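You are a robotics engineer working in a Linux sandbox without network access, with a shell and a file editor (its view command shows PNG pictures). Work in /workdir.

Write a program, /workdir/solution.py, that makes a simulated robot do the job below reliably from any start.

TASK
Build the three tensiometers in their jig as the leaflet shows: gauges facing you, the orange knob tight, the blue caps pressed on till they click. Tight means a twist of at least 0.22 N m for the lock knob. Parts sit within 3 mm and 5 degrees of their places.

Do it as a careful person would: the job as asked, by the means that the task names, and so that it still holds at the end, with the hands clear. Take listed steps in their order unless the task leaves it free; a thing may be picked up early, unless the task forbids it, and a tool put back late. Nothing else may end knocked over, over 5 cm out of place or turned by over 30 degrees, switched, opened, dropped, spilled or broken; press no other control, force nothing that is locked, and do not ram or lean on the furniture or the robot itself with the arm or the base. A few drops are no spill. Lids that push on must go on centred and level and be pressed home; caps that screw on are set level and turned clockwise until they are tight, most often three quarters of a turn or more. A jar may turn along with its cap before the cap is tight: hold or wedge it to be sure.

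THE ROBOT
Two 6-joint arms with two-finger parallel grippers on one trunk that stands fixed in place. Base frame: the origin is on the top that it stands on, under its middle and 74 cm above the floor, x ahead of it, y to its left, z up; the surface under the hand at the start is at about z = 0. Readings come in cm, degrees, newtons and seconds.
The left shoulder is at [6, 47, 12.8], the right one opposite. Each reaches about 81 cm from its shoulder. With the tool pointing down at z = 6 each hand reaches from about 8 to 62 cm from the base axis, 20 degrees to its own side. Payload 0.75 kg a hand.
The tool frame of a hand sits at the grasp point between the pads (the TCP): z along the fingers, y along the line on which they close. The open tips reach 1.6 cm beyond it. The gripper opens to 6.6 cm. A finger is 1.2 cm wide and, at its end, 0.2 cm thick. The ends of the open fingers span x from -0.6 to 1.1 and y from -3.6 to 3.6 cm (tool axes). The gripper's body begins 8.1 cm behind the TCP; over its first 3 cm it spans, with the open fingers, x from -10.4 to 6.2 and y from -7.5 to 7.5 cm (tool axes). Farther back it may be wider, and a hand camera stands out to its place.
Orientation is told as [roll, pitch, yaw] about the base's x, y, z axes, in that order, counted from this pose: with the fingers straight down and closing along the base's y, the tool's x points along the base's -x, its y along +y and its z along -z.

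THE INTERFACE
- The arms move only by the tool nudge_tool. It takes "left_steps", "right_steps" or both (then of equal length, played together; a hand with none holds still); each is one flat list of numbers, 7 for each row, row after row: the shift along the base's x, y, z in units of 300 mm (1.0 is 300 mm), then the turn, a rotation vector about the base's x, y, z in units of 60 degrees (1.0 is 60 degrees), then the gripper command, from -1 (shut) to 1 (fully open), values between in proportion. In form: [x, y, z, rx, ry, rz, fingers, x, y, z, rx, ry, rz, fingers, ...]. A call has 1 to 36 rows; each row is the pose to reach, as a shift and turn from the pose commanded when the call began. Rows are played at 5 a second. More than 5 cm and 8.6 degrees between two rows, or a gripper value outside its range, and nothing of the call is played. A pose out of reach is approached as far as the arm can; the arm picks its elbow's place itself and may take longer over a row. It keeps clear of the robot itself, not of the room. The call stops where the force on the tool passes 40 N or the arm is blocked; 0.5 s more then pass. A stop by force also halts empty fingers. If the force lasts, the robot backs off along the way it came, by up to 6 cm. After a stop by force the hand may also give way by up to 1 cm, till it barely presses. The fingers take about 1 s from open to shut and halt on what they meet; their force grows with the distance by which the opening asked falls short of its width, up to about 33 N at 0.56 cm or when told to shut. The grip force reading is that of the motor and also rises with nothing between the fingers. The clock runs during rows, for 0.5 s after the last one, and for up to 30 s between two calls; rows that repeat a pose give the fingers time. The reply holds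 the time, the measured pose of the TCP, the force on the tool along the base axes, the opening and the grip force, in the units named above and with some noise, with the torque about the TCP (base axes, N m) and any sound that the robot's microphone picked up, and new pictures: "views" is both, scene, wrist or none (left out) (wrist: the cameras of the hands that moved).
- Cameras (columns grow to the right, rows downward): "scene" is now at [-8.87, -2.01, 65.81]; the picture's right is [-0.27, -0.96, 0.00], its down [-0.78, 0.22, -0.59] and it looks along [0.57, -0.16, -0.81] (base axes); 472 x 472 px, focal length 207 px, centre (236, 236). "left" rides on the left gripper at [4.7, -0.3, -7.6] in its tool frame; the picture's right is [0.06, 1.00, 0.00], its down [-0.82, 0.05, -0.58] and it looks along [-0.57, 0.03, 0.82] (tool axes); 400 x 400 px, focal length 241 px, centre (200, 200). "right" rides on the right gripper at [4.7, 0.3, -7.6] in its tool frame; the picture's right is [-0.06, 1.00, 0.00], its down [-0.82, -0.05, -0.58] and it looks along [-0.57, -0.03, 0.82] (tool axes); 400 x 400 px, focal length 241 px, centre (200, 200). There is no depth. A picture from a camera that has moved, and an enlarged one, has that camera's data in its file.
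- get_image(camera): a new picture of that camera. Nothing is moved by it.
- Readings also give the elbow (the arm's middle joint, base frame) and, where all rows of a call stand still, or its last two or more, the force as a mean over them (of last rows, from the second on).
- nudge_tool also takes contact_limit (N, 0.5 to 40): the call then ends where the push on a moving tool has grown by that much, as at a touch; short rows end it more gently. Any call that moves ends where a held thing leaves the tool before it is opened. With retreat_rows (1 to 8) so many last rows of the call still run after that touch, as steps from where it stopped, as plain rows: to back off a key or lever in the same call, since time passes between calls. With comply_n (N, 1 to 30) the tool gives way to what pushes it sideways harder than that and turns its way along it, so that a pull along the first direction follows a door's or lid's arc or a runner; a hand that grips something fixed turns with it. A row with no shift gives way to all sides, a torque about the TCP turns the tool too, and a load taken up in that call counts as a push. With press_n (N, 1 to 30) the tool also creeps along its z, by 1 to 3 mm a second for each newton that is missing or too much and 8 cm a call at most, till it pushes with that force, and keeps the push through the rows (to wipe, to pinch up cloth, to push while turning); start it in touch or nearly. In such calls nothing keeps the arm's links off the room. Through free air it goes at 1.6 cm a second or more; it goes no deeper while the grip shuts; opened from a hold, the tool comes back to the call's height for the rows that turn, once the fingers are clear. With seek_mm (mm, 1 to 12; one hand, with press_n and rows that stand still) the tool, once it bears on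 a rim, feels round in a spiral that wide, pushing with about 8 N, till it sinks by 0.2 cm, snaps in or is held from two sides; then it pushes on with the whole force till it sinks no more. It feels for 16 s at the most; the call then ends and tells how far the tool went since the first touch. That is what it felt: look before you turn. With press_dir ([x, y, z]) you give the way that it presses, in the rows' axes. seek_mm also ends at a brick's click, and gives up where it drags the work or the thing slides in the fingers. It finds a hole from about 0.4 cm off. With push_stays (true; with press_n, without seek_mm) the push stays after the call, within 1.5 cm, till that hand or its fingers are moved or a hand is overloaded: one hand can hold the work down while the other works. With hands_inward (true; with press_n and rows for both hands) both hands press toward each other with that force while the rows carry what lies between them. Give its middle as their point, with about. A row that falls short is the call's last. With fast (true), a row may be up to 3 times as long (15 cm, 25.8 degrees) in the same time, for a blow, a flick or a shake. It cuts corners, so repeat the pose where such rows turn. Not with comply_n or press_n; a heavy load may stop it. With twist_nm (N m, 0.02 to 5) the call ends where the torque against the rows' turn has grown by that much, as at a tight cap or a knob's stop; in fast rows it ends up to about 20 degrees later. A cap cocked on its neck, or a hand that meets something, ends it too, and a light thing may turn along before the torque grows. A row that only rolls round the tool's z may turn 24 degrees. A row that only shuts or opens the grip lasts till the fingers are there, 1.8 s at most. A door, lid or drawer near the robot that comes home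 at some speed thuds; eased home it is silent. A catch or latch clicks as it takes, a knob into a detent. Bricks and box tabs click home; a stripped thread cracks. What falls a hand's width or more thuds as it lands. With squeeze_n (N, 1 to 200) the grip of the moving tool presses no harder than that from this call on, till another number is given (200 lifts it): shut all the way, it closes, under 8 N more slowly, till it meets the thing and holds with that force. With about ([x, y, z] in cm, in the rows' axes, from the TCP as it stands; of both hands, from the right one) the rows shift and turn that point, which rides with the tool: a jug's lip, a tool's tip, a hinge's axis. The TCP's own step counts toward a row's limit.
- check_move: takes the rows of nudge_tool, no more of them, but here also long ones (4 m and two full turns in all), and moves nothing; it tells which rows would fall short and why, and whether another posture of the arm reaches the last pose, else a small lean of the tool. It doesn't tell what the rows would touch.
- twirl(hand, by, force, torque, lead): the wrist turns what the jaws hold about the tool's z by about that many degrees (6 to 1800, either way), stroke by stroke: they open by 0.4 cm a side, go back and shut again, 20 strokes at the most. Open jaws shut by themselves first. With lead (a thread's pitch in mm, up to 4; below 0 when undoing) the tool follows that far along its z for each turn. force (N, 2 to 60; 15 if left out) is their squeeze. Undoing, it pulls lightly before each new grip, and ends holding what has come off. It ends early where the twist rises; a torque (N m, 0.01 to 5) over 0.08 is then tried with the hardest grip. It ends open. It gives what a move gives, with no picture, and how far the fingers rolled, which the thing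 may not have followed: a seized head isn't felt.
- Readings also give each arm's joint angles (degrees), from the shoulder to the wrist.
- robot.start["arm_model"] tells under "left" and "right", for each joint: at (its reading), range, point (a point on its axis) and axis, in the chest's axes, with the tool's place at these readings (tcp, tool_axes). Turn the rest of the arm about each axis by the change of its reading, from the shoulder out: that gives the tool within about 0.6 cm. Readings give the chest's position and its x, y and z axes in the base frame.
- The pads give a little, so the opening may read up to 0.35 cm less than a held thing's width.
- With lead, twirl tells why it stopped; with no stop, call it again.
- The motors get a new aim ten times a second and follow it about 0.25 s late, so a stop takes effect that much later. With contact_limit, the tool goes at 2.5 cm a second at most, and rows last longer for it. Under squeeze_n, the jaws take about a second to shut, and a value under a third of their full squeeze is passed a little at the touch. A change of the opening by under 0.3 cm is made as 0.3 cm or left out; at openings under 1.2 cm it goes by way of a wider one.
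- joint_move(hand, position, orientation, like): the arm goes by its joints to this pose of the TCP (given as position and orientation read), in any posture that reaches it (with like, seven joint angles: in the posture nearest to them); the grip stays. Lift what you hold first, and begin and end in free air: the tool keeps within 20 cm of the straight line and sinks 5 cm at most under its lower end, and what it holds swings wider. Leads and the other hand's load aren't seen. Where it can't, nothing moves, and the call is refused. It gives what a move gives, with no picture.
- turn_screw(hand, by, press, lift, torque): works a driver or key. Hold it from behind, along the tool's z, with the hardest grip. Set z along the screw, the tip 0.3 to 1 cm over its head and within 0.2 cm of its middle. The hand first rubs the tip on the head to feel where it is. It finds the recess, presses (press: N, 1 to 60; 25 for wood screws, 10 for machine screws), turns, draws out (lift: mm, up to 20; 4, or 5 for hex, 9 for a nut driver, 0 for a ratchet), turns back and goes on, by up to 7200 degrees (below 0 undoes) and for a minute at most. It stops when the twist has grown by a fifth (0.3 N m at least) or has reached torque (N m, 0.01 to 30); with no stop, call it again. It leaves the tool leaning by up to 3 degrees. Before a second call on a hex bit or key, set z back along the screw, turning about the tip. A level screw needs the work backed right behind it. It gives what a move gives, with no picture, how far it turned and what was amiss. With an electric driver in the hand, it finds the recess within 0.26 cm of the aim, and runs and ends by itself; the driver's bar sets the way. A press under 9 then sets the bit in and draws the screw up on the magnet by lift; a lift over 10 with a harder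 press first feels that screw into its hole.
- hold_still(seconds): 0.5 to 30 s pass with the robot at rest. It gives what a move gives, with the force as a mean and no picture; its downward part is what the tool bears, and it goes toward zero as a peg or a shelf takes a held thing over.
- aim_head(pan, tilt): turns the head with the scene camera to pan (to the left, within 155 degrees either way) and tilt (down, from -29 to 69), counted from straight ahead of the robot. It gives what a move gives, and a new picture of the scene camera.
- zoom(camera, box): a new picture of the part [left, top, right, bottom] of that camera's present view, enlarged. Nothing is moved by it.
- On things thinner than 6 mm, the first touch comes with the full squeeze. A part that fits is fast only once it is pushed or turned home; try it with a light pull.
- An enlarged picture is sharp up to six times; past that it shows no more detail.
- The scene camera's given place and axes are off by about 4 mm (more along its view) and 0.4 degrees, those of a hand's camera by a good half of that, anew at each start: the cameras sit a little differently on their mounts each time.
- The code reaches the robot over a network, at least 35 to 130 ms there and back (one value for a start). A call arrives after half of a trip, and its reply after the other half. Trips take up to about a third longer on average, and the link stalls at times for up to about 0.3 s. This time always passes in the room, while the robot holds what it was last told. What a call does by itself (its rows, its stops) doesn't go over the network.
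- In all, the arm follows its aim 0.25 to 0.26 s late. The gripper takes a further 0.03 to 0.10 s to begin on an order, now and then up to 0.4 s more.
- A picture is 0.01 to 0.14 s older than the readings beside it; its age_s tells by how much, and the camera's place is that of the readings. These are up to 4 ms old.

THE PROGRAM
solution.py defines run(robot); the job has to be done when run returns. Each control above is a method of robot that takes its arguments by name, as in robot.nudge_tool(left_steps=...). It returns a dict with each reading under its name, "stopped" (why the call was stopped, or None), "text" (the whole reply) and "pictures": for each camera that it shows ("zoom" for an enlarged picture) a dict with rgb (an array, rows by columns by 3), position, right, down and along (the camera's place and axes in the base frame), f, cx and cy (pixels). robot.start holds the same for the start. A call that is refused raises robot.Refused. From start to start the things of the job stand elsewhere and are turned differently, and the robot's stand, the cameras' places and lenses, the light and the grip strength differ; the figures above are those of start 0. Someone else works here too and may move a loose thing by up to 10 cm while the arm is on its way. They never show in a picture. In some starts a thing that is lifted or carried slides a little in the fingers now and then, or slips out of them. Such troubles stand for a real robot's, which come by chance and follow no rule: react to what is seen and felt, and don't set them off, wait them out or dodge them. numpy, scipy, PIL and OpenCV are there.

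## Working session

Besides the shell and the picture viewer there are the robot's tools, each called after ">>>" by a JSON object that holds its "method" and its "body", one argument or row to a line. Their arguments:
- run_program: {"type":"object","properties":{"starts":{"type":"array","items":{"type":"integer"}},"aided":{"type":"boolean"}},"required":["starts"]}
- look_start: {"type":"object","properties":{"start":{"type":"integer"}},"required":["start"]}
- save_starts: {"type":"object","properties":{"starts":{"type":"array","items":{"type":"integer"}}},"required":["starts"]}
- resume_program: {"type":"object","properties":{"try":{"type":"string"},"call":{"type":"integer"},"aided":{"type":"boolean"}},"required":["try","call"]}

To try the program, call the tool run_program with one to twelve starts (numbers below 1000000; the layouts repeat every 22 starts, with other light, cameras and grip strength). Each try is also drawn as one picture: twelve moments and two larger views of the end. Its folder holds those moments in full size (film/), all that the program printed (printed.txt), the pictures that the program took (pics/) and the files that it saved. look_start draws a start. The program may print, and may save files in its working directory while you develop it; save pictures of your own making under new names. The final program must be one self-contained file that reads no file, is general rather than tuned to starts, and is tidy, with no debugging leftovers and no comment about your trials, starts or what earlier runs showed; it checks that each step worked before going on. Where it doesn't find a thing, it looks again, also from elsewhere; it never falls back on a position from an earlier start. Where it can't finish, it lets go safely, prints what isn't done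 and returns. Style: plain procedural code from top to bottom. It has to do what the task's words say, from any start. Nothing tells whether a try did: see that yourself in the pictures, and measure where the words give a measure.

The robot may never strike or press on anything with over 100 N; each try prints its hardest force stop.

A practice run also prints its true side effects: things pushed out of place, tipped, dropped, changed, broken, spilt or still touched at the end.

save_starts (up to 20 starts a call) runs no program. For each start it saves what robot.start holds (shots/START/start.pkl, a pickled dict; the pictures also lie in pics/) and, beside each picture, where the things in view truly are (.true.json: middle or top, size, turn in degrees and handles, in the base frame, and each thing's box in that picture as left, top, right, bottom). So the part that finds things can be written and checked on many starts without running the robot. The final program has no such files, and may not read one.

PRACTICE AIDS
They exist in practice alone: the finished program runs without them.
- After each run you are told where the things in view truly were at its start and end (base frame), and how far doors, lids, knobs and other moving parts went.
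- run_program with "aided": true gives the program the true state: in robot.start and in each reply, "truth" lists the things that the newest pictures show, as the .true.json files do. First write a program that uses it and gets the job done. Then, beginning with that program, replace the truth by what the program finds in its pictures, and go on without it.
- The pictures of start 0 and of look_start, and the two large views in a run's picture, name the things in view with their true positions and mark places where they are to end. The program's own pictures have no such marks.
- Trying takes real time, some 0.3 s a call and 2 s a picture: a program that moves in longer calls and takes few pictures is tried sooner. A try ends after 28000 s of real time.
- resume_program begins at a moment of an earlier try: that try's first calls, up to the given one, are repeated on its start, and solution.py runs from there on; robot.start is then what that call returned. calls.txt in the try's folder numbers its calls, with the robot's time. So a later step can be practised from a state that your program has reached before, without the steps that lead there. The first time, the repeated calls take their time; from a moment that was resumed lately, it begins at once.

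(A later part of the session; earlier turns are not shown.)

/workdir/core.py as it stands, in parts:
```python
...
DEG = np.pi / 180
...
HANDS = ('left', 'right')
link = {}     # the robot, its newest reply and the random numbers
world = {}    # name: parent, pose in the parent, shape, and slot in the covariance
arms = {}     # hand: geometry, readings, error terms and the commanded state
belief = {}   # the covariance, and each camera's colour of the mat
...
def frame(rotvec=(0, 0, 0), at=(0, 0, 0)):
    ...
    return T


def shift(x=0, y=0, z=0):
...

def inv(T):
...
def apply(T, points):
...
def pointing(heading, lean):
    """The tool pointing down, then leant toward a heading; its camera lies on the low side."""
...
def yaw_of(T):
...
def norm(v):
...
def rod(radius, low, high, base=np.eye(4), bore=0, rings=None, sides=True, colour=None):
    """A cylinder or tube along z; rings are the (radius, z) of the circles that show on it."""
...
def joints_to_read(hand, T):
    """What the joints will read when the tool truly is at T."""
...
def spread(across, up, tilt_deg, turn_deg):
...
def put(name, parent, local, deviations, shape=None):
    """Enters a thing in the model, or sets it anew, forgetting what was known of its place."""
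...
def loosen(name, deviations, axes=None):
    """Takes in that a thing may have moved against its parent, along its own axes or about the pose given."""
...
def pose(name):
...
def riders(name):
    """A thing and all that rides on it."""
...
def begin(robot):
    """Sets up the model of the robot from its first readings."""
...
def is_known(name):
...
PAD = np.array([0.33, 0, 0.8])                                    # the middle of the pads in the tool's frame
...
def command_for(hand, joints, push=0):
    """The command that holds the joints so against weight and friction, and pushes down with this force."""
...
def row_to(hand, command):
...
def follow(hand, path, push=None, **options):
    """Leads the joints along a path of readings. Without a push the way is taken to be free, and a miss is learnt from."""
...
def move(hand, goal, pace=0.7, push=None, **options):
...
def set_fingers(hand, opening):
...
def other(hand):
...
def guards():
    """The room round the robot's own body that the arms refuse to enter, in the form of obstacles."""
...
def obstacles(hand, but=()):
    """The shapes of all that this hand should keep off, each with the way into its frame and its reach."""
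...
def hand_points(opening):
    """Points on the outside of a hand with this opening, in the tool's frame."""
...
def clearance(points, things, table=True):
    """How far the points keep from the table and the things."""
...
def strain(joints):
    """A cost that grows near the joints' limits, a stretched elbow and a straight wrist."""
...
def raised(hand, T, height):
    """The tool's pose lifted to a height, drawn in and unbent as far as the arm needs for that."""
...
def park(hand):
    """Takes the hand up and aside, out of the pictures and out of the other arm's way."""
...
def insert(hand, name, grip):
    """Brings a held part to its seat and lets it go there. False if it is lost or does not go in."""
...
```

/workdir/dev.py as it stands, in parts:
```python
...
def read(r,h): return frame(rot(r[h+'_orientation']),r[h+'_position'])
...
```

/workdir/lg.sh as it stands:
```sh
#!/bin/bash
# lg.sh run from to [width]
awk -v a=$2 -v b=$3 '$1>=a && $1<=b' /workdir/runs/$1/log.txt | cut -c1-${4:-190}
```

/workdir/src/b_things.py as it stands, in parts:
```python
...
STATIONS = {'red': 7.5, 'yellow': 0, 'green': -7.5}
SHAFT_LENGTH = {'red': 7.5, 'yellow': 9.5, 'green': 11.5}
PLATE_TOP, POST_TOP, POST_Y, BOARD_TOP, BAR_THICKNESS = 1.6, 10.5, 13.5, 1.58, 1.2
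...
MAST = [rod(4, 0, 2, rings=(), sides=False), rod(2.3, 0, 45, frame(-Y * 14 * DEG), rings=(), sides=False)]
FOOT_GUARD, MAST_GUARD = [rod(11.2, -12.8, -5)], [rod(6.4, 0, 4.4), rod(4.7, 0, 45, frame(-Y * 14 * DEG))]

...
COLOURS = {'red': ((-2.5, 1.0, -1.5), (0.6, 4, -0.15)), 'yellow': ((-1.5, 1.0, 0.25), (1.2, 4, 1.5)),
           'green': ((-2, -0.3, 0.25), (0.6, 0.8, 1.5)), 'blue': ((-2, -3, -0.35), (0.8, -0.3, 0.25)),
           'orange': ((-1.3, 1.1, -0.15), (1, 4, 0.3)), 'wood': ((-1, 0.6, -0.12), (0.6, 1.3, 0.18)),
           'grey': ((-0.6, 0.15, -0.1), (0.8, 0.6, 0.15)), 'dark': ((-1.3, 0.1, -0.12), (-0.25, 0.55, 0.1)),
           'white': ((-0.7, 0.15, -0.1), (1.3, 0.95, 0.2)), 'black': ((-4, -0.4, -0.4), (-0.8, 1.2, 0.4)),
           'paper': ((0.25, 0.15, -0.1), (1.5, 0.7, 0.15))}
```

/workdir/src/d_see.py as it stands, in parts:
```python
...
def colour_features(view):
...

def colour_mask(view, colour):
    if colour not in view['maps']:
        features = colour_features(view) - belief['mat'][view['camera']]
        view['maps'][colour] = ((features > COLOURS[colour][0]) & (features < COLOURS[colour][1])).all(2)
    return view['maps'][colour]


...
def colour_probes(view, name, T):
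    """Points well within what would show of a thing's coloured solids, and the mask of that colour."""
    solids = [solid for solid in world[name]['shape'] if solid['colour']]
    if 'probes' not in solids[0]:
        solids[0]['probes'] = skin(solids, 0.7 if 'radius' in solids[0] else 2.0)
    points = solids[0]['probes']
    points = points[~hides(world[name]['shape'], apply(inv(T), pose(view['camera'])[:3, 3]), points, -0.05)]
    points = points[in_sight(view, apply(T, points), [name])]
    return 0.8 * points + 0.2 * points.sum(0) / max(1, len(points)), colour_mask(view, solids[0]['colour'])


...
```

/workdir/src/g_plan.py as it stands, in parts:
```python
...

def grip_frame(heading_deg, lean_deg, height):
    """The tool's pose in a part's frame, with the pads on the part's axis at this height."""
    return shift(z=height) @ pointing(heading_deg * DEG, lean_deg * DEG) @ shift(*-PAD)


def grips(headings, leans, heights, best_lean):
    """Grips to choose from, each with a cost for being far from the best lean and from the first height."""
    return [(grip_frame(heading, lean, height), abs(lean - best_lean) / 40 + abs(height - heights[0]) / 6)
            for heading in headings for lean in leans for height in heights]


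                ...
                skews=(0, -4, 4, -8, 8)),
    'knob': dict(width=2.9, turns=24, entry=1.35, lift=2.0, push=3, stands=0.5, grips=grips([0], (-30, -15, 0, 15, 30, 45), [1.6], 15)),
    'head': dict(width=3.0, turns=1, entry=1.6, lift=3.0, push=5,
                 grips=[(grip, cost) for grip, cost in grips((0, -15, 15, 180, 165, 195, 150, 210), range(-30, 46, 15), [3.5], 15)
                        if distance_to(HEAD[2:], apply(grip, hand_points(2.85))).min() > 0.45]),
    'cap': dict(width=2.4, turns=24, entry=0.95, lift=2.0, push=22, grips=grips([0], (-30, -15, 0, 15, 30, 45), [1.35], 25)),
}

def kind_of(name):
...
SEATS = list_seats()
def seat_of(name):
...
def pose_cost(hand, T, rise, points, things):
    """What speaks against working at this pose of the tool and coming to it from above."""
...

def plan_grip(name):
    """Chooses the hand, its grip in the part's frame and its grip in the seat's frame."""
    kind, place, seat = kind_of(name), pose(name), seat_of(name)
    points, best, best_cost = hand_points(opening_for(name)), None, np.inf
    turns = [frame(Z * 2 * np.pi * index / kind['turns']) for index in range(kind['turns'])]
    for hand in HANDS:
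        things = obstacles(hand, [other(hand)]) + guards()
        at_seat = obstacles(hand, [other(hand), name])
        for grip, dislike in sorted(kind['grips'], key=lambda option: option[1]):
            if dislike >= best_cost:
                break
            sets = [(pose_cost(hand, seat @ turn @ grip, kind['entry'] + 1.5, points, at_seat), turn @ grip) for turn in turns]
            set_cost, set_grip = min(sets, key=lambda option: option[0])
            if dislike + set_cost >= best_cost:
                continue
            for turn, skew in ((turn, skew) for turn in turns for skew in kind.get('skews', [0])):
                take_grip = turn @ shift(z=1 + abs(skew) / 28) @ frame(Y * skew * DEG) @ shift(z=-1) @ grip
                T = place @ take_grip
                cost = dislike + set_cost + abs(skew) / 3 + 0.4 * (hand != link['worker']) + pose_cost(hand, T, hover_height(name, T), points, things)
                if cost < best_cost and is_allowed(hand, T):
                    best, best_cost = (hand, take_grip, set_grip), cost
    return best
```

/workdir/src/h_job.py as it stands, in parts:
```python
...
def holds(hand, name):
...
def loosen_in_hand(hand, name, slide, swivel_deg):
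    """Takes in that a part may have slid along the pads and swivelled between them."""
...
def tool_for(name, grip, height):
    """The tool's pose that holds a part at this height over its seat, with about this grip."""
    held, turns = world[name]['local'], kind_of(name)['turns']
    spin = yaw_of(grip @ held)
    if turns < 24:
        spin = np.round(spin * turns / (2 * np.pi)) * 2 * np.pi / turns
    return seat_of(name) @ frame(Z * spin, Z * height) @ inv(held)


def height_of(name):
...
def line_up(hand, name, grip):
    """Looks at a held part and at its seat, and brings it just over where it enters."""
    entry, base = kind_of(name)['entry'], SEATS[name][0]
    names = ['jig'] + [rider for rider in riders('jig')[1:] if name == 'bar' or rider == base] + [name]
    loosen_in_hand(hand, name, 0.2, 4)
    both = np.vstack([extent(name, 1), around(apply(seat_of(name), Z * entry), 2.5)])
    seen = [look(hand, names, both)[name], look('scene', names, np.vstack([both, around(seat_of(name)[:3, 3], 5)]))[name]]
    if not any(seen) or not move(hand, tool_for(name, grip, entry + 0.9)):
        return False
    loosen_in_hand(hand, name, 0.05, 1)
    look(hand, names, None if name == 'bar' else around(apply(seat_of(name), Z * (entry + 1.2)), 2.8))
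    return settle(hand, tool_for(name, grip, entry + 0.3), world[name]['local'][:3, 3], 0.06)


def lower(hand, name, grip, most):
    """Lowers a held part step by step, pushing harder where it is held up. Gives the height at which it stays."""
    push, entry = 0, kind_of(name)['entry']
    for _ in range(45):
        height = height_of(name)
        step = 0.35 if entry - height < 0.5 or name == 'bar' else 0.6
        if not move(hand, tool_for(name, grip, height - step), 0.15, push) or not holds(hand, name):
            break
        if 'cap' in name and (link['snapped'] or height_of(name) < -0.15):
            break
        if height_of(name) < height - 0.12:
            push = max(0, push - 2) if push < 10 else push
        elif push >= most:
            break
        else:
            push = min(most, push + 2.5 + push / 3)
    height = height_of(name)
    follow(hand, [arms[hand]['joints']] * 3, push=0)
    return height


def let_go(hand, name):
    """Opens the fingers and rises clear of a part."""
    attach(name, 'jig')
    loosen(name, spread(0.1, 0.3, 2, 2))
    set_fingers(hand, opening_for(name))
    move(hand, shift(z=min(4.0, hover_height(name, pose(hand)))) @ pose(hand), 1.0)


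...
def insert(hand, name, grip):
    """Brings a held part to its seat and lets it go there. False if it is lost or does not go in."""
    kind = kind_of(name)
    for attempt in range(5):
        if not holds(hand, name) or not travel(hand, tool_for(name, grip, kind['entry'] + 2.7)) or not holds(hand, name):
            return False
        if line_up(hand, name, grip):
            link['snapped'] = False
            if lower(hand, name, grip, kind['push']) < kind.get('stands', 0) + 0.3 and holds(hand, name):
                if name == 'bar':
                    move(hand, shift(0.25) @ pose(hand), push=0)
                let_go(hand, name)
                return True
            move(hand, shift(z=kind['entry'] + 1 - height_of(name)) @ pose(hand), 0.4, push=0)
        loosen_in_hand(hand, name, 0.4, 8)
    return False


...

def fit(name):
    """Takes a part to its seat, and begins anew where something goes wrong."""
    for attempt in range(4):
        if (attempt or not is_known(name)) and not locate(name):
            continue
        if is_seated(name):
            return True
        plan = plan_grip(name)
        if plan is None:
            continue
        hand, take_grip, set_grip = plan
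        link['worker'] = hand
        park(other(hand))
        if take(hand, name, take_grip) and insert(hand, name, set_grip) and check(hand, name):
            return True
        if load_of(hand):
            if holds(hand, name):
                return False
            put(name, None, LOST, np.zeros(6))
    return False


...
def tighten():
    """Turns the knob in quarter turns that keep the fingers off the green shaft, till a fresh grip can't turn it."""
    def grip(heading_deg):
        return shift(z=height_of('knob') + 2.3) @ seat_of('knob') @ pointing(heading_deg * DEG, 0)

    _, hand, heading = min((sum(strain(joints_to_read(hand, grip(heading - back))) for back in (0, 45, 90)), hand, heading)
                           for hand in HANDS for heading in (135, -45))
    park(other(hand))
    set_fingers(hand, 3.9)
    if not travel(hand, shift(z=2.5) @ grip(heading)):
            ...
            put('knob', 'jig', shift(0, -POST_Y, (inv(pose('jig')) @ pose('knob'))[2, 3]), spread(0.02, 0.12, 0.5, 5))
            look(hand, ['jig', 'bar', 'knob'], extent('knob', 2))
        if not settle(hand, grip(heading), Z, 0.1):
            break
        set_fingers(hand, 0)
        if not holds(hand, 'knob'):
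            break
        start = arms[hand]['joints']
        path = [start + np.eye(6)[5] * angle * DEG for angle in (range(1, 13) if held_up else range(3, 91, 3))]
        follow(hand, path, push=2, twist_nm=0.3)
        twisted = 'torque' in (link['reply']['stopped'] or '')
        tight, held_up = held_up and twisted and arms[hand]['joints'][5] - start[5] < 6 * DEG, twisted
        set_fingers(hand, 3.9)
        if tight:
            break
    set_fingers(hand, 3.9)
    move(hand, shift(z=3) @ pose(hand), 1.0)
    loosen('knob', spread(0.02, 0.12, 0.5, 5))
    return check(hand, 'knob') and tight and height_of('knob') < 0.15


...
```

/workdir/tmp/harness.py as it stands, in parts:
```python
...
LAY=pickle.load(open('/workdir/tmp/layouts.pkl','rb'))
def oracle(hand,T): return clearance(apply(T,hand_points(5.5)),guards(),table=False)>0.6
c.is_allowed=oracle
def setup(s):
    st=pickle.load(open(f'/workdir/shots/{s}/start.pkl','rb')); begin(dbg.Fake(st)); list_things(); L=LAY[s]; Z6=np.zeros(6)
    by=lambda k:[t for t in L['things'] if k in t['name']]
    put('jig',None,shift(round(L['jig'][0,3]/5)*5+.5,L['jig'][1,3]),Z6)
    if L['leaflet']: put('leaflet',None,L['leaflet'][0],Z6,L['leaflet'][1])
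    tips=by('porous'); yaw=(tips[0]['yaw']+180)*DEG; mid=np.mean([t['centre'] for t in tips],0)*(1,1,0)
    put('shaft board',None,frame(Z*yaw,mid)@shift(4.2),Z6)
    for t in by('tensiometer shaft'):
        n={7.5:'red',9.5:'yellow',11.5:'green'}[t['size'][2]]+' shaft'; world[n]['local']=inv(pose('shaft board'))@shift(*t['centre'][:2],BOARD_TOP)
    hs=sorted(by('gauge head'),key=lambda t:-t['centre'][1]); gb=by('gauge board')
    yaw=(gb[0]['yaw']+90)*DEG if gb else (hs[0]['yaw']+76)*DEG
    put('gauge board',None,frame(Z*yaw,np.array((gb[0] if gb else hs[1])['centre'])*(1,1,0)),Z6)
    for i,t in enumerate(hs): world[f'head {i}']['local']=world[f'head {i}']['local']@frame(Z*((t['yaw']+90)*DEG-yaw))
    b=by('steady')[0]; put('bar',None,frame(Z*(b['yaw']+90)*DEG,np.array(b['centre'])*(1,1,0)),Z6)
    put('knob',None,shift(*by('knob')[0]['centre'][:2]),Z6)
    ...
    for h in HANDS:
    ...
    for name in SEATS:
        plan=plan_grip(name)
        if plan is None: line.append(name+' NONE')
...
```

```bash
cd /workdir && cp -r src tmp/src_v3 && python3 - <<'E'
import re
def sub(f,a,b,n=1):
    s=open(f).read(); assert s.count(a)>=1,(f,a); open(f,'w').write(s.replace(a,b) if n==0 else s.replace(a,b,n))
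# colours: slack for tracking
sub('src/d_see.py','''def colour_mask(view, colour):
    if colour not in view['maps']:
        features = colour_features(view) - belief['mat'][view['camera']]
        view['maps'][colour] = ((features > COLOURS[colour][0]) & (features < COLOURS[colour][1])).all(2)
    return view['maps'][colour]
''','''def colour_mask(view, colour, shade=0.0):
    """The pixels of a colour; shade widens the bounds on their brightness."""
    if (colour, shade) not in view['maps']:
        features = colour_features(view) - belief['mat'][view['camera']]
        low, high = np.add(COLOURS[colour], np.outer((-shade, shade / 2), X))
        view['maps'][colour, shade] = ((features > low) & (features < high)).all(2)
    return view['maps'][colour, shade]
''')
sub('src/d_see.py',"colour_mask(view, solids[0]['colour'])","colour_mask(view, solids[0]['colour'], 0.5)")
sub('src/b_things.py',"'orange': ((-1.3, 1.1, -0.15), (1, 4, 0.3))","'orange': ((-1.3, 0.9, -0.15), (1, 4, 0.36))")
sub('src/b_things.py',"'black': ((-4, -0.4, -0.4), (-0.8, 1.2, 0.4))","'black': ((-4, -0.4, -0.5), (-0.8, 1.6, 0.5))")
# grips
sub('src/g_plan.py','''def grip_frame(heading_deg, lean_deg, height):
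    """The tool's pose in a part's frame, with the pads on the part's axis at this height."""
    return shift(z=height) @ pointing(heading_deg * DEG, lean_deg * DEG) @ shift(*-PAD)


def grips(headings, leans, heights, best_lean):
    """Grips to choose from, each with a cost for being far from the best lean and from the first height."""
    return [(grip_frame(heading, lean, height), abs(lean - best_lean) / 40 + abs(height - heights[0]) / 6)
            for heading in headings for lean in leans for height in heights]
''','''def grips(headings, leans, heights, best_lean, short=0.0):
    """Poses of the tool in a part's frame, with the pads on its axis at these heights, or short of it.
    Each has a cost for being far from the best lean and from the first height."""
    return [(shift(z=height) @ pointing(heading * DEG, lean * DEG) @ shift(*-PAD - Z * short),
             abs(lean - best_lean) / 40 + abs(height - heights[0]) / 6 + 5 * short)
            for heading in headings for lean in leans for height in heights]
''')
sub('src/g_plan.py',"grips=grips([0], (-30, -15, 0, 15, 30, 45), [1.6], 15)),","\n                 grips=grips([0], range(-30, 46, 15), [1.6], 15) + grips([0], (-42, -30), [1.3], 15, 0.45)),")
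sub('src/g_plan.py',"grips=grips([0], (-30, -15, 0, 15, 30, 45), [1.35], 25)),","\n                grips=grips([0], range(-30, 46, 15), [1.35], 25) + grips([0], (-42, -30), [1.05], 25, 0.45)),")
sub('src/g_plan.py',"stands=0.5, \n","stands=0.5,\n"); sub('src/g_plan.py',"push=22, \n","push=22,\n")
sub('src/g_plan.py',"'head': dict(width=3.0, turns=1, entry=1.6, lift=3.0, push=5,","'head': dict(width=3.0, turns=1, entry=1.6, lift=3.0, push=5, spins=(0, -30, 30, -60, 60, -90, 90),")
sub('src/g_plan.py','''            sets = [(pose_cost(hand, seat @ turn @ grip, kind['entry'] + 1.5, points, at_seat), turn @ grip) for turn in turns]
''','''            sets = [(pose_cost(hand, seat @ spin @ grip, kind['entry'] + 1.5, points, at_seat) + extra, spin @ grip) for spin, extra in spins]
''')
sub('src/g_plan.py','''    for hand in HANDS:
        things = obstacles(hand, [other(hand)]) + guards()
''','''    spins = [(frame(Z * spin * DEG), np.sqrt(abs(spin)) / 2) for spin in kind.get('spins', ())] or [(turn, 0) for turn in turns]
    for hand in HANDS:
        things = obstacles(hand, [other(hand)]) + guards()
''')
# tool_for / lower / line_up / insert
sub('src/h_job.py','''    held, turns = world[name]['local'], kind_of(name)['turns']
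    spin = yaw_of(grip @ held)
    if turns < 24:
        spin = np.round(spin * turns / (2 * np.pi)) * 2 * np.pi / turns
    return seat_of(name) @ frame(Z * spin, Z * height) @ inv(held)
''','''    held = world[name]['local']
    spin = yaw_of(grip @ held)
    if kind_of(name)['turns'] < 24:
        spin = np.round(spin / (30 * DEG)) * 30 * DEG
    return shift(*lead_for(name, height)) @ seat_of(name) @ frame(Z * spin, Z * height) @ inv(held)


def lead_for(name, height):
    """How far aside of its seat a part has to be at this height: the bar follows the next shaft's top, and a
    part that has entered a loose one sets that upright."""
    if name == 'bar':
        for colour in reversed(STATIONS):
            top = apply(pose(colour + ' shaft'), Z * SHAFT_LENGTH[colour]) - apply(seat_of(name), (0, STATIONS[colour], height))
            if top[2] < 0.7:
                return top.clip(-0.5, 0.5) * (1, 1, 0)
    return np.zeros(3)
''')
sub('src/h_job.py','''    """How far aside of its seat a part has to be at this height: the bar follows the next shaft's top, and a
    part that has entered a loose one sets that upright."""''','''    """How far aside of its seat a part has to be at this height: the bar follows the top of the next shaft."""''')
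sub('src/h_job.py','''    names = ['jig'] + [rider for rider in riders('jig')[1:] if name == 'bar' or rider == base] + [name]
    loosen_in_hand(hand, name, 0.2, 4)
''','''    bases = [rider for rider in riders('jig')[1:] if rider == base or name == 'bar' and 'shaft' in rider]
    for loose in bases:
        loosen(loose, spread(0.08, 0.03, 1, 1))
    names = ['jig'] + bases + [name]
    loosen_in_hand(hand, name, 0.2, 4)
''')
sub('src/h_job.py','''    push, entry = 0, kind_of(name)['entry']
    for _ in range(45):
        height = height_of(name)
        step = 0.35 if entry - height < 0.5 or name == 'bar' else 0.6
        if not move(hand, tool_for(name, grip, height - step), 0.15, push) or not holds(hand, name):
            break
        if 'cap' in name and (link['snapped'] or height_of(name) < -0.15):
            break
''','''    push, entry, floor = 0, kind_of(name)['entry'], -0.15 if 'cap' in name else 0.06
    for _ in range(45):
        height = height_of(name)
        step = 0.35 if entry - height < 0.5 or name == 'bar' else 0.6
        if not move(hand, tool_for(name, grip, max(height - step, floor - 0.2)), 0.15, push) or not holds(hand, name):
            break
        if height_of(name) < floor or 'cap' in name and link['snapped']:
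            break
''')
sub('src/h_job.py','''                if name == 'bar':
                    move(hand, shift(0.25) @ pose(hand), push=0)
                let_go(hand, name)
''','''                even_out(hand, name)
                let_go(hand, name)
''')
sub('src/h_job.py','''def let_go(hand, name):''','''def even_out(hand, name):
    """Sets a seated shaft upright over its socket, and the bar to the back of its play, against the gauges' droop."""
    if 'shaft' in name:
        miss = apply(pose('jig'), Y * STATIONS[name.split()[0]]) - pose(name)[:3, 3]
        if norm(miss[:2]) > 0.1:
            move(hand, shift(*miss[:2].clip(-0.3, 0.3)) @ pose(hand), push=0)
    if name == 'bar':
        move(hand, shift(0.25) @ pose(hand), push=0)
        for colour, y in STATIONS.items():
            put(colour + ' shaft', 'jig', shift(0, y, PLATE_TOP + 5), spread(0.08, 0.04, 0.7, 0))


def let_go(hand, name):''')
# tighten
sub('src/h_job.py','''        path = [start + np.eye(6)[5] * angle * DEG for angle in (range(1, 13) if held_up else range(3, 91, 3))]
        follow(hand, path, push=2, twist_nm=0.3)
        twisted = 'torque' in (link['reply']['stopped'] or '')
        tight, held_up = held_up and twisted and arms[hand]['joints'][5] - start[5] < 6 * DEG, twisted
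''','''        angles = np.arange(1, 31) * (1.5 if held_up else 3) * DEG
        follow(hand, [start + np.eye(6)[5] * angle for angle in angles], push=2, twist_nm=0.32 if held_up else 0.3)
        twisted = 'torque' in (link['reply']['stopped'] or '')
        tight, held_up = held_up and twisted and height_of('knob') < 0.15, twisted
''')
sub('src/h_job.py','till a fresh grip can\'t turn it."""','till two grips in a row meet the full twist."""')
sub('tmp/harness.py',"if L['leaflet']: put('leaflet',None,L['leaflet'][0],Z6,L['leaflet'][1])","put('leaflet',None,shift(pose('jig')[0,3]+(15 if s in (4,8) else 17),pose('jig')[1,3]-8),Z6,L['leaflet'][1])")
E
python3 build.py; export OMP_NUM_THREADS=1; (python3 tmp/harness.py 9 21 6 7 > tmp/h1.txt 2>&1 &) ; python3 tmp/harness.py 5 12 20 13; cat tmp/h1.txt; grep -n "STOPPED" runs/020_start3/log.txt | head; ./lg.sh 020_start3 440 470 | grep -v "text:" | head -50
```

```text
5 22s cap 1 r 60/-15>-15/-15 h2 (3,1)
12 22s tip 0 l -131/45>-90/45 h5 (2,2) | tip 1 l -101/45>-75/45 h5 (2,2) | cap 0 r 75/30>45/30 h2 (3,1)
20 20s 
13 19s cap 0 r 45/30>45/30 h2 (3,1)
9 21s cap 0 NONE | cap 1 r 60/-15>30/-15 h2 (4,1)
21 23s bar r -94/-18>-90/-18 h2 (4,1) | cap 0 r 135/45>60/45 h2 (3,1) | cap 1 r -30/15>45/15 h2 (3,1)
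6 21s cap 0 r 120/30>45/30 h2 (3,1)
480:450 STOPPED stopped in row 4 (right hand): the torque grew by the amount asked; the commanded pose is now the measured one
486:455 STOPPED stopped in row 12 (right hand): the torque grew by the amount asked; the commanded pose is now the measured one
493:461 STOPPED stopped in row 12 (right hand): the torque grew by the amount asked; the commanded pose is now the measured one
502:469 STOPPED stopped in row 12 (right hand): the torque grew by the amount asked; the commanded pose is now the measured one
514:481 STOPPED stopped in row 6 (right hand): the torque grew by the amount asked; the commanded pose is now the measured one
526:493 STOPPED stopped in row 5 (right hand): the torque grew by the amount asked; the commanded pose is now the measured one
539:506 STOPPED stopped in row 7 (right hand): the torque grew by the amount asked; the commanded pose is now the measured one
551:518 STOPPED stopped in row 6 (right hand): the torque grew by the amount asked; the commanded pose is now the measured one
440 fingers right 0 2.68 33.10
442 fingers right 3.90 3.88 0.00
443   move r  miss [ 0.04 -0.01 -0.05] 0.3deg push None F [-3.5, -3.5, -1.2]  gap 3.88
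444 fingers right 0 2.68 33.00
446 fingers right 3.90 3.88 0.00
447 look right jig + 0.73,1.00 d0.09 | bar + 0.90,0.64 d0.02 | knob + 0.61,0.58 d0.11 truth-est [ 0.34 -0.01 -0.04] tilt 0/0.3 yaw -112.0/5.0
448   move r  miss [ 0.02 -0.05  0.04] 0.1deg push None F [1.7, 2.9, 0.2]  gap 3.88
449 fingers right 0 2.68 32.90
450 STOPPED stopped in row 4 (right hand): the torque grew by the amount asked; the commanded pose is now the measured one
451 fingers right 3.90 3.88 0.10
452 look right jig + 0.66,0.96 d0.02 | bar + 0.88,0.75 d0.05 | knob + 0.60,0.94 d0.05 truth-est [ 0.36  0.01 -0.07] tilt 0/0.4 yaw -121.0/-4.1
453   move r  miss [-0.04 -0.04 -0.05] 0.8deg push None F [-4.4, -2.6, -1.1]  gap 3.88
454 fingers right 0 2.77 33.40
455 STOPPED stopped in row 12 (right hand): the torque grew by the amount asked; the commanded pose is now the measured one
456 fingers right 3.90 3.88 0.10
457 look right jig + 0.63,1.00 d0.03 | bar + 0.88,0.82 d0.05 | knob + 0.56,0.94 d0.04 truth-est [ 0.36  0.01 -0.08] tilt 0/0.2 yaw -122.0/0.3
458   move r  miss [ 0.18  0.05 -0.05] 0.3deg push None F [0.8, 0.3, -1.8]  gap 3.88
459   move r  miss [ 0.01 -0.01 -0.01] 0.0deg push None F [5.2, 3.2, 1.1]  gap 3.88
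460 fingers right 0 2.77 33.40
461 STOPPED stopped in row 12 (right hand): the torque grew by the amount asked; the commanded pose is now the measured one
462 fingers right 3.90 3.88 0.00
463 look right jig + 0.64,0.93 d0.02 | bar + 0.90,0.67 d0.03 | knob + 0.59,0.89 d0.03 truth-est [ 0.36  0.01 -0.08] tilt 0/0.4 yaw -122.0/7.7
464   move r  miss [-0.09  0.01 -0.19] 0.5deg push None F [-3.7, -2.5, -2.0]  gap 3.88
465   move r  miss [ 0.04 -0.12 -0.14] 0.5deg push None F [1.7, 0.3, -2.3]  gap 3.88
466   move r  miss [-0.12 -0.   -0.08] 0.4deg push None F [0.0, -1.1, -3.9]  gap 3.88
467   move r  miss [-0.05  0.04  0.08] 0.2deg push None F [-0.6, -0.1, -1.8]  gap 3.88
468 fingers right 0 2.79 33.00
469 STOPPED stopped in row 12 (right hand): the torque grew by the amount asked; the commanded pose is now the measured one
470 fingers right 3.90 3.88 0.10
```

```bash
cd /workdir && cat solution.py; cat runs/021_start8/printed.txt | cut -c1-260 | head -60; export OMP_NUM_THREADS=1; python3 tmp/why.py 9 'cap 0' | grep -E "/-42|/-30" | tail -22
```

```text
import sys, pickle; sys.path.insert(0, '/workdir')
import numpy as np
from core import *
def run(robot):
    begin(robot)
    for h in HANDS: park(h)
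    hand='right'; rng=np.random.default_rng(1); out=[]
    pts=hand_points(4.5); things=[(world[n]['shape'],inv(pose(n)),reach_of(world[n]['shape'])) for n in ('right foot','mast')]
    while len(out)<700:
        if rng.random()<0.7:
            a=rng.uniform(-80,85)*DEG; r=rng.uniform(10,22); p=arms[hand]['shoulder']*(1,1,0)+(r*np.cos(a),r*np.sin(a),rng.uniform(2,9))
        else: p=np.array([rng.uniform(4,17),rng.uniform(-16,4),rng.uniform(2,9)])
        T=shift(*p)@pointing(rng.uniform(-np.pi,np.pi),rng.uniform(-30,45)*DEG)
        q=joints_for(hand,T)
        if not np.isfinite(strain(q)) or strain(q)>12: continue
        P=apply(T,pts)
        room=min(min(distance_to(s,apply(b,P)).min() for s,b,_ in things), distance_to(arm_shape(hand,q)[:1],P).min())
        if not 0<room<5.5 or P[:,2].min()<0: continue
        path=swing(hand,arms[hand]['aim'],q)
        path=path[::-1][::1+len(path)//8][::-1]
        rows=[float(v) for c in path for v in row_to(hand,c)]
        try: text=robot.check_move(right_steps=rows)['text']
        except robot.Refused as e: text='REFUSED %s'%e
        out.append((T,q,len(path),text))
    pickle.dump(out,open('probe.pkl','wb'))
right -60/-30 -3.6 right foot g-3.7 tbl0.3 s0.1
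right -45/-30 -1.9 right foot g-3.7 tbl0.3 s0.1
right -30/-30 -0.5 right foot g-3.6 tbl0.3 s0.1
right -15/-30 -0.2 right foot g-3.3 tbl0.3 s0.0
right -0/-42 -0.1 right foot g-2.7 tbl0.4 s0.0
right 15/-42 -0.1 right foot g-1.6 tbl0.4 s0.0
right 30/-42 0.0 cap 1 g-1.1 tbl0.4 s0.0
right 45/-42 0.0 cap 1 g-0.7 tbl0.4 s0.0
right 60/-42 0.5 cap 1 g-0.3 tbl0.4 s0.0
right -60/-42 -3.7 right foot g-3.9 tbl0.4 s0.1
right -45/-42 -1.9 right foot g-3.9 tbl0.4 s0.1
right -30/-42 -0.9 right foot g-3.9 tbl0.4 s0.1
right -15/-42 -0.2 right foot g-3.3 tbl0.4 s0.0
right -0/-30 -0.2 right foot g-2.9 tbl0.4 s0.0
right 15/-30 -0.0 right foot g-2.2 tbl0.4 s0.0
right 30/-30 0.1 right foot g-1.2 tbl0.4 s0.0
right 45/-30 0.3 right foot g-0.7 tbl0.4 s0.0
right 60/-30 0.7 cap 1 g-0.3 tbl0.4 s0.0
right -60/-30 -3.5 right foot g-3.8 tbl0.4 s0.1
right -45/-30 -1.9 right foot g-3.9 tbl0.4 s0.1
right -30/-30 -0.5 right foot g-3.6 tbl0.4 s0.1
right -15/-30 -0.2 right foot g-3.2 tbl0.4 s0.0
```

```bash
cd /workdir && cat > solution.py <<'E'
import sys, pickle; sys.path.insert(0, '/workdir')
import numpy as np
from core import *
def run(robot):
    begin(robot)
    for h in HANDS: park(h)
    hand='right'
    for bearing,skew in ((20,0),(45,0),(65,0),(79,8),(79,-8),(79,14),(79,-14)):
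      line=''
      for lean in (-15,-30,-42,-52):
        for opening in (3.2,4.4):
            arms[hand]['grip']=opening/3.3-1
            lo,hi=10.5,17.0; why=''
            for it in range(7):
                r=(lo+hi)/2
                T=shift(*arms[hand]['shoulder']*(1,1,0))@frame(Z*bearing*DEG)@shift(r,0,1.35)@frame(X*skew*DEG)@pointing(0,lean*DEG)@shift(*-PAD)
                poses=raised(hand,T,22),shift(z=3)@T,T
                rows=[float(v) for p in poses for v in row_to(hand,command_for(hand,joints_to_read(hand,p)))]
                text=robot.check_move(right_steps=rows)['text']
                if 'short' in text: lo=r; why=text
                else: hi=r
            line+=' %d/%.1f: %.2f (q0 %.0f)'%(lean,opening,hi,joints_to_read(hand,T)[0]/DEG)
      print(bearing,skew,line)
    print(why)
E
```

```text
(no output)
```

>>> {"method": "run_program", "body": {
  "starts": [9]
}}

```text
start 9: the program ran to its end; ended at 34 s after 394 calls; force stops 0; side effects: none; picture: runs/022_start9/film.png
truly, at the start (base frame, cm): porous tip middle [25.8, 17.9, 4.9], turned 176.0 degrees; tensiometer shaft middle [33.8, 11.1, 5.4], turned 176.0 degrees; gauge head middle [35.5, -47.1, 4.4], turned -83.0 degrees; porous tip middle [25.4, 11.7, 4.9], turned 176.0 degrees; tensiometer shaft middle [33.4, 4.9, 6.4], turned 176.0 degrees; gauge head middle [34.7, -53.6, 4.4], turned -106.0 degrees; porous tip middle [25.0, 5.5, 4.9], turned 176.0 degrees; tensiometer shaft middle [34.2, 17.3, 7.4], turned 176.0 degrees; gauge head middle [33.9, -60.9, 4.4], turned -91.0 degrees; steady bar middle [19.7, -22.7, 0.6], turned -89.0 degrees; filler cap middle [8.3, -35.1, 0.9], turned -151.0 degrees; filler cap middle [12.8, -36.5, 0.9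], turned 171.0 degrees; filler cap middle [18.2, -57.1, 0.9], turned 176.0 degrees; lock knob middle [18.8, -63.8, 1.1], turned -177.0 degrees; gauge board middle [34.5, -53.8, 1.5], turned -97.0 degrees; leaflet middle [61.2, -56.0, 13.3], turned -86.0 degrees
truly, at the end (base frame, cm): porous tip middle [25.8, 17.9, 4.9], turned 176.0 degrees; tensiometer shaft middle [33.8, 11.1, 5.4], turned 176.0 degrees; gauge head middle [35.5, -47.1, 4.4], turned -83.0 degrees; porous tip middle [25.4, 11.7, 4.9], turned 176.0 degrees; tensiometer shaft middle [33.4, 4.9, 6.4], turned 176.0 degrees; gauge head middle [34.7, -53.6, 4.4], turned -106.0 degrees; porous tip middle [25.0, 5.5, 4.9], turned 176.0 degrees; tensiometer shaft middle [34.2, 17.3, 7.4], turned 176.0 degrees; gauge head middle [33.9, -60.9, 4.4], turned -91.0 degrees; steady bar middle [19.7, -22.7, 0.6], turned -89.0 degrees; filler cap middle [8.3, -35.1, 0.9], turned -151.0 degrees; filler cap middle [12.8, -36.5, 0.9], turned 171.0 degrees; filler cap middle [18.2, -57.1, 0.9], turned 176.0 degrees; lock knob middle [18.8, -63.8, 1.1], turned -177.0 degrees; gauge board middle [34.5, -53.8, 1.5], turned -97.0 degrees; leaflet middle [61.2, -56.0, 13.3], turned -86.0 degrees
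20 0  -15/3.2: 12.07 (q0 20) -15/4.4: 12.07 (q0 20) -30/3.2: 12.38 (q0 20) -30/4.4: 12.38 (q0 20) -42/3.2: 12.33 (q0 20) -42/4.4: 12.33 (q0 20) -52/3.2: 12.33 (q0 20) -52/4.4: 12.33 (q0 20)
45 0  -15/3.2: 12.12 (q0 45) -15/4.4: 12.12 (q0 45) -30/3.2: 12.23 (q0 45) -30/4.4: 12.23 (q0 45) -42/3.2: 12.28 (q0 45) -42/4.4: 12.28 (q0 45) -52/3.2: 12.28 (q0 45) -52/4.4: 12.28 (q0 45)
65 0  -15/3.2: 11.82 (q0 65) -15/4.4: 11.82 (q0 65) -30/3.2: 12.02 (q0 65) -30/4.4: 12.02 (q0 65) -42/3.2: 12.07 (q0 65) -42/4.4: 12.07 (q0 65) -52/3.2: 12.23 (q0 65) -52/4.4: 12.23 (q0 65)
79 8  -15/3.2: 11.46 (q0 70) -15/4.4: 11.46 (q0 70) -30/3.2: 11.62 (q0 73) -30/4.4: 11.62 (q0 73) -42/3.2: 11.82 (q0 74) -42/4.4: 11.82 (q0 74) -52/3.2: 11.87 (q0 75) -52/4.4: 11.87 (q0 75)
79 -8  -15/3.2: 17.00 (q0 86) -15/4.4: 17.00 (q0 86) -30/3.2: 17.00 (q0 84) -30/4.4: 17.00 (q0 84) -42/3.2: 17.00 (q0 83) -42/4.4: 17.00 (q0 83) -52/3.2: 17.00 (q0 82) -52/4.4: 17.00 (q0 82)
79 14  -15/3.2: 11.62 (q0 63) -15/4.4: 11.62 (q0 63) -30/3.2: 11.62 (q0 68) -30/4.4: 11.62 (q0 68) -42/3.2: 11.82 (q0 71) -42/4.4: 11.82 (q0 71) -52/3.2: 11.92 (q0 73) -52/4.4: 11.92 (q0 73)
79 -14  -15/3.2: 17.00 (q0 91) -15/4.4: 17.00 (q0 91) -30/3.2: 17.00 (q0 88) -30/4.4: 17.00 (q0 88) -42/3.2: 17.00 (q0 86) -42/4.4: 17.00 (q0 86) -52/3.2: 17.00 (q0 84) -52/4.4: 17.00 (q0 84)
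right hand would fall short: row 2, 3 (row 2: the arm would meet the robot's body; short by 13.9 cm and 8.0 degrees; no clear posture reaches the last pose from here; it does with the tool turned by [-7.0, 8.0, -11.0] degrees about the base axes)
```

```bash
cd /workdir && cat > solution.py <<'E'
import sys, pickle; sys.path.insert(0, '/workdir')
import numpy as np
from core import *
def run(robot):
    begin(robot)
    for h in HANDS: park(h)
    hand='right'
    for opening in (6.6,4.2,2.4):
     set_fingers(hand,opening)
     for bearing,skew,dh in ((0,0,0),(45,0,0),(65,0,0),(79,5,0),(79,0,-15),(79,0,-30)):
      line=''
      for lean in (0,-8,-15,-22,-30):
            lo,hi=10.5,17.0; why=''
            for it in range(6):
                r=(lo+hi)/2
                T=shift(*arms[hand]['shoulder']*(1,1,0))@frame(Z*bearing*DEG)@shift(r,0,1.35)@frame(X*skew*DEG)@pointing(dh*DEG,lean*DEG)@shift(*-PAD)
                poses=raised(hand,T,22),shift(z=3)@T,T
                rows=[float(v) for p in poses for v in row_to(hand,command_for(hand,joints_to_read(hand,p)))]
                text=robot.check_move(right_steps=rows)['text']
                if 'short' in text: lo=r; why=text
                else: hi=r
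            T=shift(*arms[hand]['shoulder']*(1,1,0))@frame(Z*bearing*DEG)@shift(hi,0,1.35)@frame(X*skew*DEG)@pointing(dh*DEG,lean*DEG)@shift(*-PAD)
            line+=' %d: %.1f (g%.1f s%.0f)'%(lean,hi,clearance(apply(T,hand_points(opening)),guards(),False),min(99,strain(joints_to_read(hand,T))))
      print(opening,bearing,skew,dh,line)
E
```

```text
(no output)
```

>>> {"method": "run_program", "body": {
  "starts": [9]
}}

```text
start 9: the program ran to its end; ended at 48 s after 545 calls; force stops 0; side effects: none; picture: runs/023_start9/film.png
truly, at the start (base frame, cm): porous tip middle [25.8, 17.9, 4.9], turned 176.0 degrees; tensiometer shaft middle [33.8, 11.1, 5.4], turned 176.0 degrees; gauge head middle [35.5, -47.1, 4.4], turned -83.0 degrees; porous tip middle [25.4, 11.7, 4.9], turned 176.0 degrees; tensiometer shaft middle [33.4, 4.9, 6.4], turned 176.0 degrees; gauge head middle [34.7, -53.6, 4.4], turned -106.0 degrees; porous tip middle [25.0, 5.5, 4.9], turned 176.0 degrees; tensiometer shaft middle [34.2, 17.3, 7.4], turned 176.0 degrees; gauge head middle [33.9, -60.9, 4.4], turned -91.0 degrees; steady bar middle [19.7, -22.7, 0.6], turned -89.0 degrees; filler cap middle [8.3, -35.1, 0.9], turned -151.0 degrees; filler cap middle [12.8, -36.5, 0.9], turned 171.0 degrees; filler cap middle [18.2, -57.1, 0.9], turned 176.0 degrees; lock knob middle [18.8, -63.8, 1.1], turned -177.0 degrees; gauge board middle [34.5, -53.8, 1.5], turned -97.0 degrees; leaflet middle [61.2, -56.0, 13.3], turned -86.0 degrees
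truly, at the end (base frame, cm): porous tip middle [25.8, 17.9, 4.9], turned 176.0 degrees; tensiometer shaft middle [33.8, 11.1, 5.4], turned 176.0 degrees; gauge head middle [35.5, -47.1, 4.4], turned -83.0 degrees; porous tip middle [25.4, 11.7, 4.9], turned 176.0 degrees; tensiometer shaft middle [33.4, 4.9, 6.4], turned 176.0 degrees; gauge head middle [34.7, -53.6, 4.4], turned -106.0 degrees; porous tip middle [25.0, 5.5, 4.9], turned 176.0 degrees; tensiometer shaft middle [34.2, 17.3, 7.4], turned 176.0 degrees; gauge head middle [33.9, -60.9, 4.4], turned -91.0 degrees; steady bar middle [19.7, -22.7, 0.6], turned -89.0 degrees; filler cap middle [8.3, -35.1, 0.9], turned -151.0 degrees; filler cap middle [12.8, -36.5, 0.9], turned 171.0 degrees; filler cap middle [18.2, -57.1, 0.9], turned 176.0 degrees; lock knob middle [18.8, -63.8, 1.1], turned -177.0 degrees; gauge board middle [34.5, -53.8, 1.5], turned -97.0 degrees; leaflet middle [61.2, -56.0, 13.3], turned -86.0 degrees
6.6 0 0 0  0: 13.4 (g0.5 s0) -8: 12.6 (g0.5 s0) -15: 11.9 (g0.4 s0) -22: 12.0 (g0.5 s0) -30: 12.2 (g0.6 s0)
6.6 45 0 0  0: 13.3 (g0.4 s0) -8: 12.5 (g0.4 s0) -15: 12.2 (g0.7 s0) -22: 12.1 (g0.6 s0) -30: 12.2 (g0.6 s0)
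6.6 65 0 0  0: 13.3 (g0.4 s0) -8: 12.4 (g0.3 s0) -15: 11.8 (g0.4 s0) -22: 11.9 (g0.4 s0) -30: 12.0 (g0.4 s0)
6.6 79 5 0  0: 13.0 (g-0.1 s0) -8: 12.2 (g-0.1 s0) -15: 11.5 (g-0.1 s0) -22: 11.5 (g-0.0 s0) -30: 11.6 (g-0.0 s1)
6.6 79 0 -15  0: 17.0 (g1.3 s99) -8: 13.2 (g0.0 s99) -15: 12.4 (g-0.1 s0) -22: 12.2 (g-0.2 s0) -30: 12.3 (g-0.2 s0)
6.6 79 0 -30  0: 17.0 (g1.3 s99) -8: 14.7 (g-0.0 s0) -15: 14.0 (g0.0 s0) -22: 13.3 (g0.0 s0) -30: 13.0 (g-0.3 s0)
4.2 0 0 0  0: 13.5 (g0.2 s0) -8: 12.7 (g0.2 s0) -15: 12.0 (g0.2 s0) -22: 12.0 (g0.2 s0) -30: 12.2 (g0.3 s0)
4.2 45 0 0  0: 13.8 (g0.4 s0) -8: 12.9 (g0.4 s0) -15: 12.5 (g0.7 s0) -22: 12.4 (g0.6 s0) -30: 12.5 (g0.6 s0)
4.2 65 0 0  0: 13.4 (g0.1 s0) -8: 12.6 (g0.2 s0) -15: 11.9 (g0.1 s0) -22: 12.0 (g0.2 s0) -30: 12.1 (g0.2 s0)
4.2 79 5 0  0: 13.1 (g-0.2 s0) -8: 12.3 (g-0.3 s0) -15: 11.6 (g-0.3 s0) -22: 11.6 (g-0.2 s0) -30: 11.7 (g-0.2 s1)
4.2 79 0 -15  0: 17.0 (g1.3 s99) -8: 13.1 (g-0.1 s99) -15: 12.4 (g-0.1 s0) -22: 11.8 (g-0.6 s0) -30: 11.9 (g-0.6 s0)
4.2 79 0 -30  0: 17.0 (g1.4 s99) -8: 14.2 (g-0.3 s0) -15: 13.5 (g-0.2 s0) -22: 12.9 (g-0.0 s0) -30: 12.2 (g-0.7 s0)
2.4 0 0 0  0: 13.5 (g0.0 s0) -8: 12.7 (g0.1 s0) -15: 12.0 (g0.1 s0) -22: 12.0 (g0.1 s0) -30: 12.1 (g0.1 s0)
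2.4 45 0 0  0: 14.0 (g0.4 s0) -8: 13.1 (g0.5 s0) -15: 12.5 (g0.6 s0) -22: 12.5 (g0.6 s0) -30: 12.6 (g0.6 s0)
2.4 65 0 0  0: 13.5 (g0.0 s0) -8: 12.7 (g0.1 s0) -15: 11.9 (g-0.0 s0) -22: 12.0 (g0.1 s0) -30: 12.0 (g-0.0 s0)
2.4 79 5 0  0: 13.1 (g-0.4 s0) -8: 12.3 (g-0.4 s0) -15: 11.6 (g-0.4 s0) -22: 11.5 (g-0.5 s0) -30: 11.6 (g-0.4 s1)
2.4 79 0 -15  0: 17.0 (g1.3 s99) -8: 12.9 (g-0.3 s99) -15: 12.3 (g-0.2 s0) -22: 11.6 (g-0.7 s0) -30: 11.5 (g-0.8 s0)
2.4 79 0 -30  0: 17.0 (g1.4 s99) -8: 13.6 (g-0.6 s0) -15: 13.1 (g-0.4 s0) -22: 12.5 (g-0.3 s0) -30: 11.8 (g-0.8 s0)
```

```bash
cd /workdir && python3 - <<'E'
def sub(f,a,b,n=1):
    s=open(f).read(); assert s.count(a)>=1,(f,a); open(f,'w').write(s.replace(a,b) if n==0 else s.replace(a,b,n))
sub('src/b_things.py',"[rod(11.2, -12.8, -5)]","[rod(10.5, -12.8, -5)]")
sub('src/g_plan.py',"""stands=0.5,
                 grips=grips([0], range(-30, 46, 15), [1.6], 15) + grips([0], (-42, -30), [1.3], 15, 0.45)),""","""stands=0.5, skews=(0, -6, 6),
                 grips=grips([0], range(-30, 46, 15), [1.6], 15) + grips([0], [-22], [1.3], 15, 0.4)),""")
sub('src/g_plan.py',"""push=22,
                grips=grips([0], range(-30, 46, 15), [1.35], 25) + grips([0], (-42, -30), [1.05], 25, 0.45)),""","""push=22, skews=(0, -6, 6),
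                grips=grips([0], range(-30, 46, 15), [1.35], 25) + grips([0], [-22], [1.0], 25, 0.4)),""")
sub('src/g_plan.py',"""                take_grip = turn @ shift(z=1 + abs(skew) / 28) @ frame(Y * skew * DEG) @ shift(z=-1) @ grip
""","""                take_grip = turn @ skewed(grip, skew)
""")
sub('src/g_plan.py','''def plan_grip(name):''','''def skewed(grip, angle_deg):
    """A grip leant to one finger's side; the part will line up with the pads as they shut."""
    pads = apply(grip, PAD)
    return shift(*pads + Z * abs(angle_deg) / 28) @ frame(np.cross(Z, grip[:3, 1]) * angle_deg * DEG) @ shift(*-pads) @ grip


def plan_grip(name):''')
sub('src/h_job.py','''def fit(name):''','''def plan_for(name):
    """Plans the grip on a part or, failing that, on a spare one like it, which then takes over its name."""
    spares = [spare for spare in SEATS if world[spare]['shape'] is world[name]['shape'] and spare > name]
    for spare in [name] + spares:
        world[name], world[spare] = world[spare], world[name]
        plan = is_known(name) and plan_grip(name)
        if plan:
            return plan


def fit(name):''')
sub('src/h_job.py',"""        plan = plan_grip(name)
        if plan is None:
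            continue
        hand, take_grip""","""        plan = plan_for(name)
        if plan is None:
            continue
        hand, take_grip""")
sub('tmp/harness.py',"table=False)>0.6","table=False)>0.6")
sub('tmp/harness.py',"plan=plan_grip(name)","plan=plan_for(name)")
E
python3 build.py; export OMP_NUM_THREADS=1; (python3 tmp/harness.py 9 21 > tmp/h1.txt 2>&1 &) ; python3 tmp/harness.py 5 12 ; sleep 5; cat tmp/h1.txt; cp tmp/sol_full.py solution.py
```

```text
5 24s 
12 22s tip 0 l -131/45>-90/45 h5 (2,2) | tip 1 l -101/45>-75/45 h5 (2,2) | cap 0 r 75/30>45/30 h2 (3,1)
9 21s cap 0 r 77/-15>30/-15 h2 (3,1)
21 23s bar r -94/-18>-90/-18 h2 (4,1) | cap 0 r 135/45>60/45 h2 (3,1) | cap 1 r -30/15>45/15 h2 (3,1)
```

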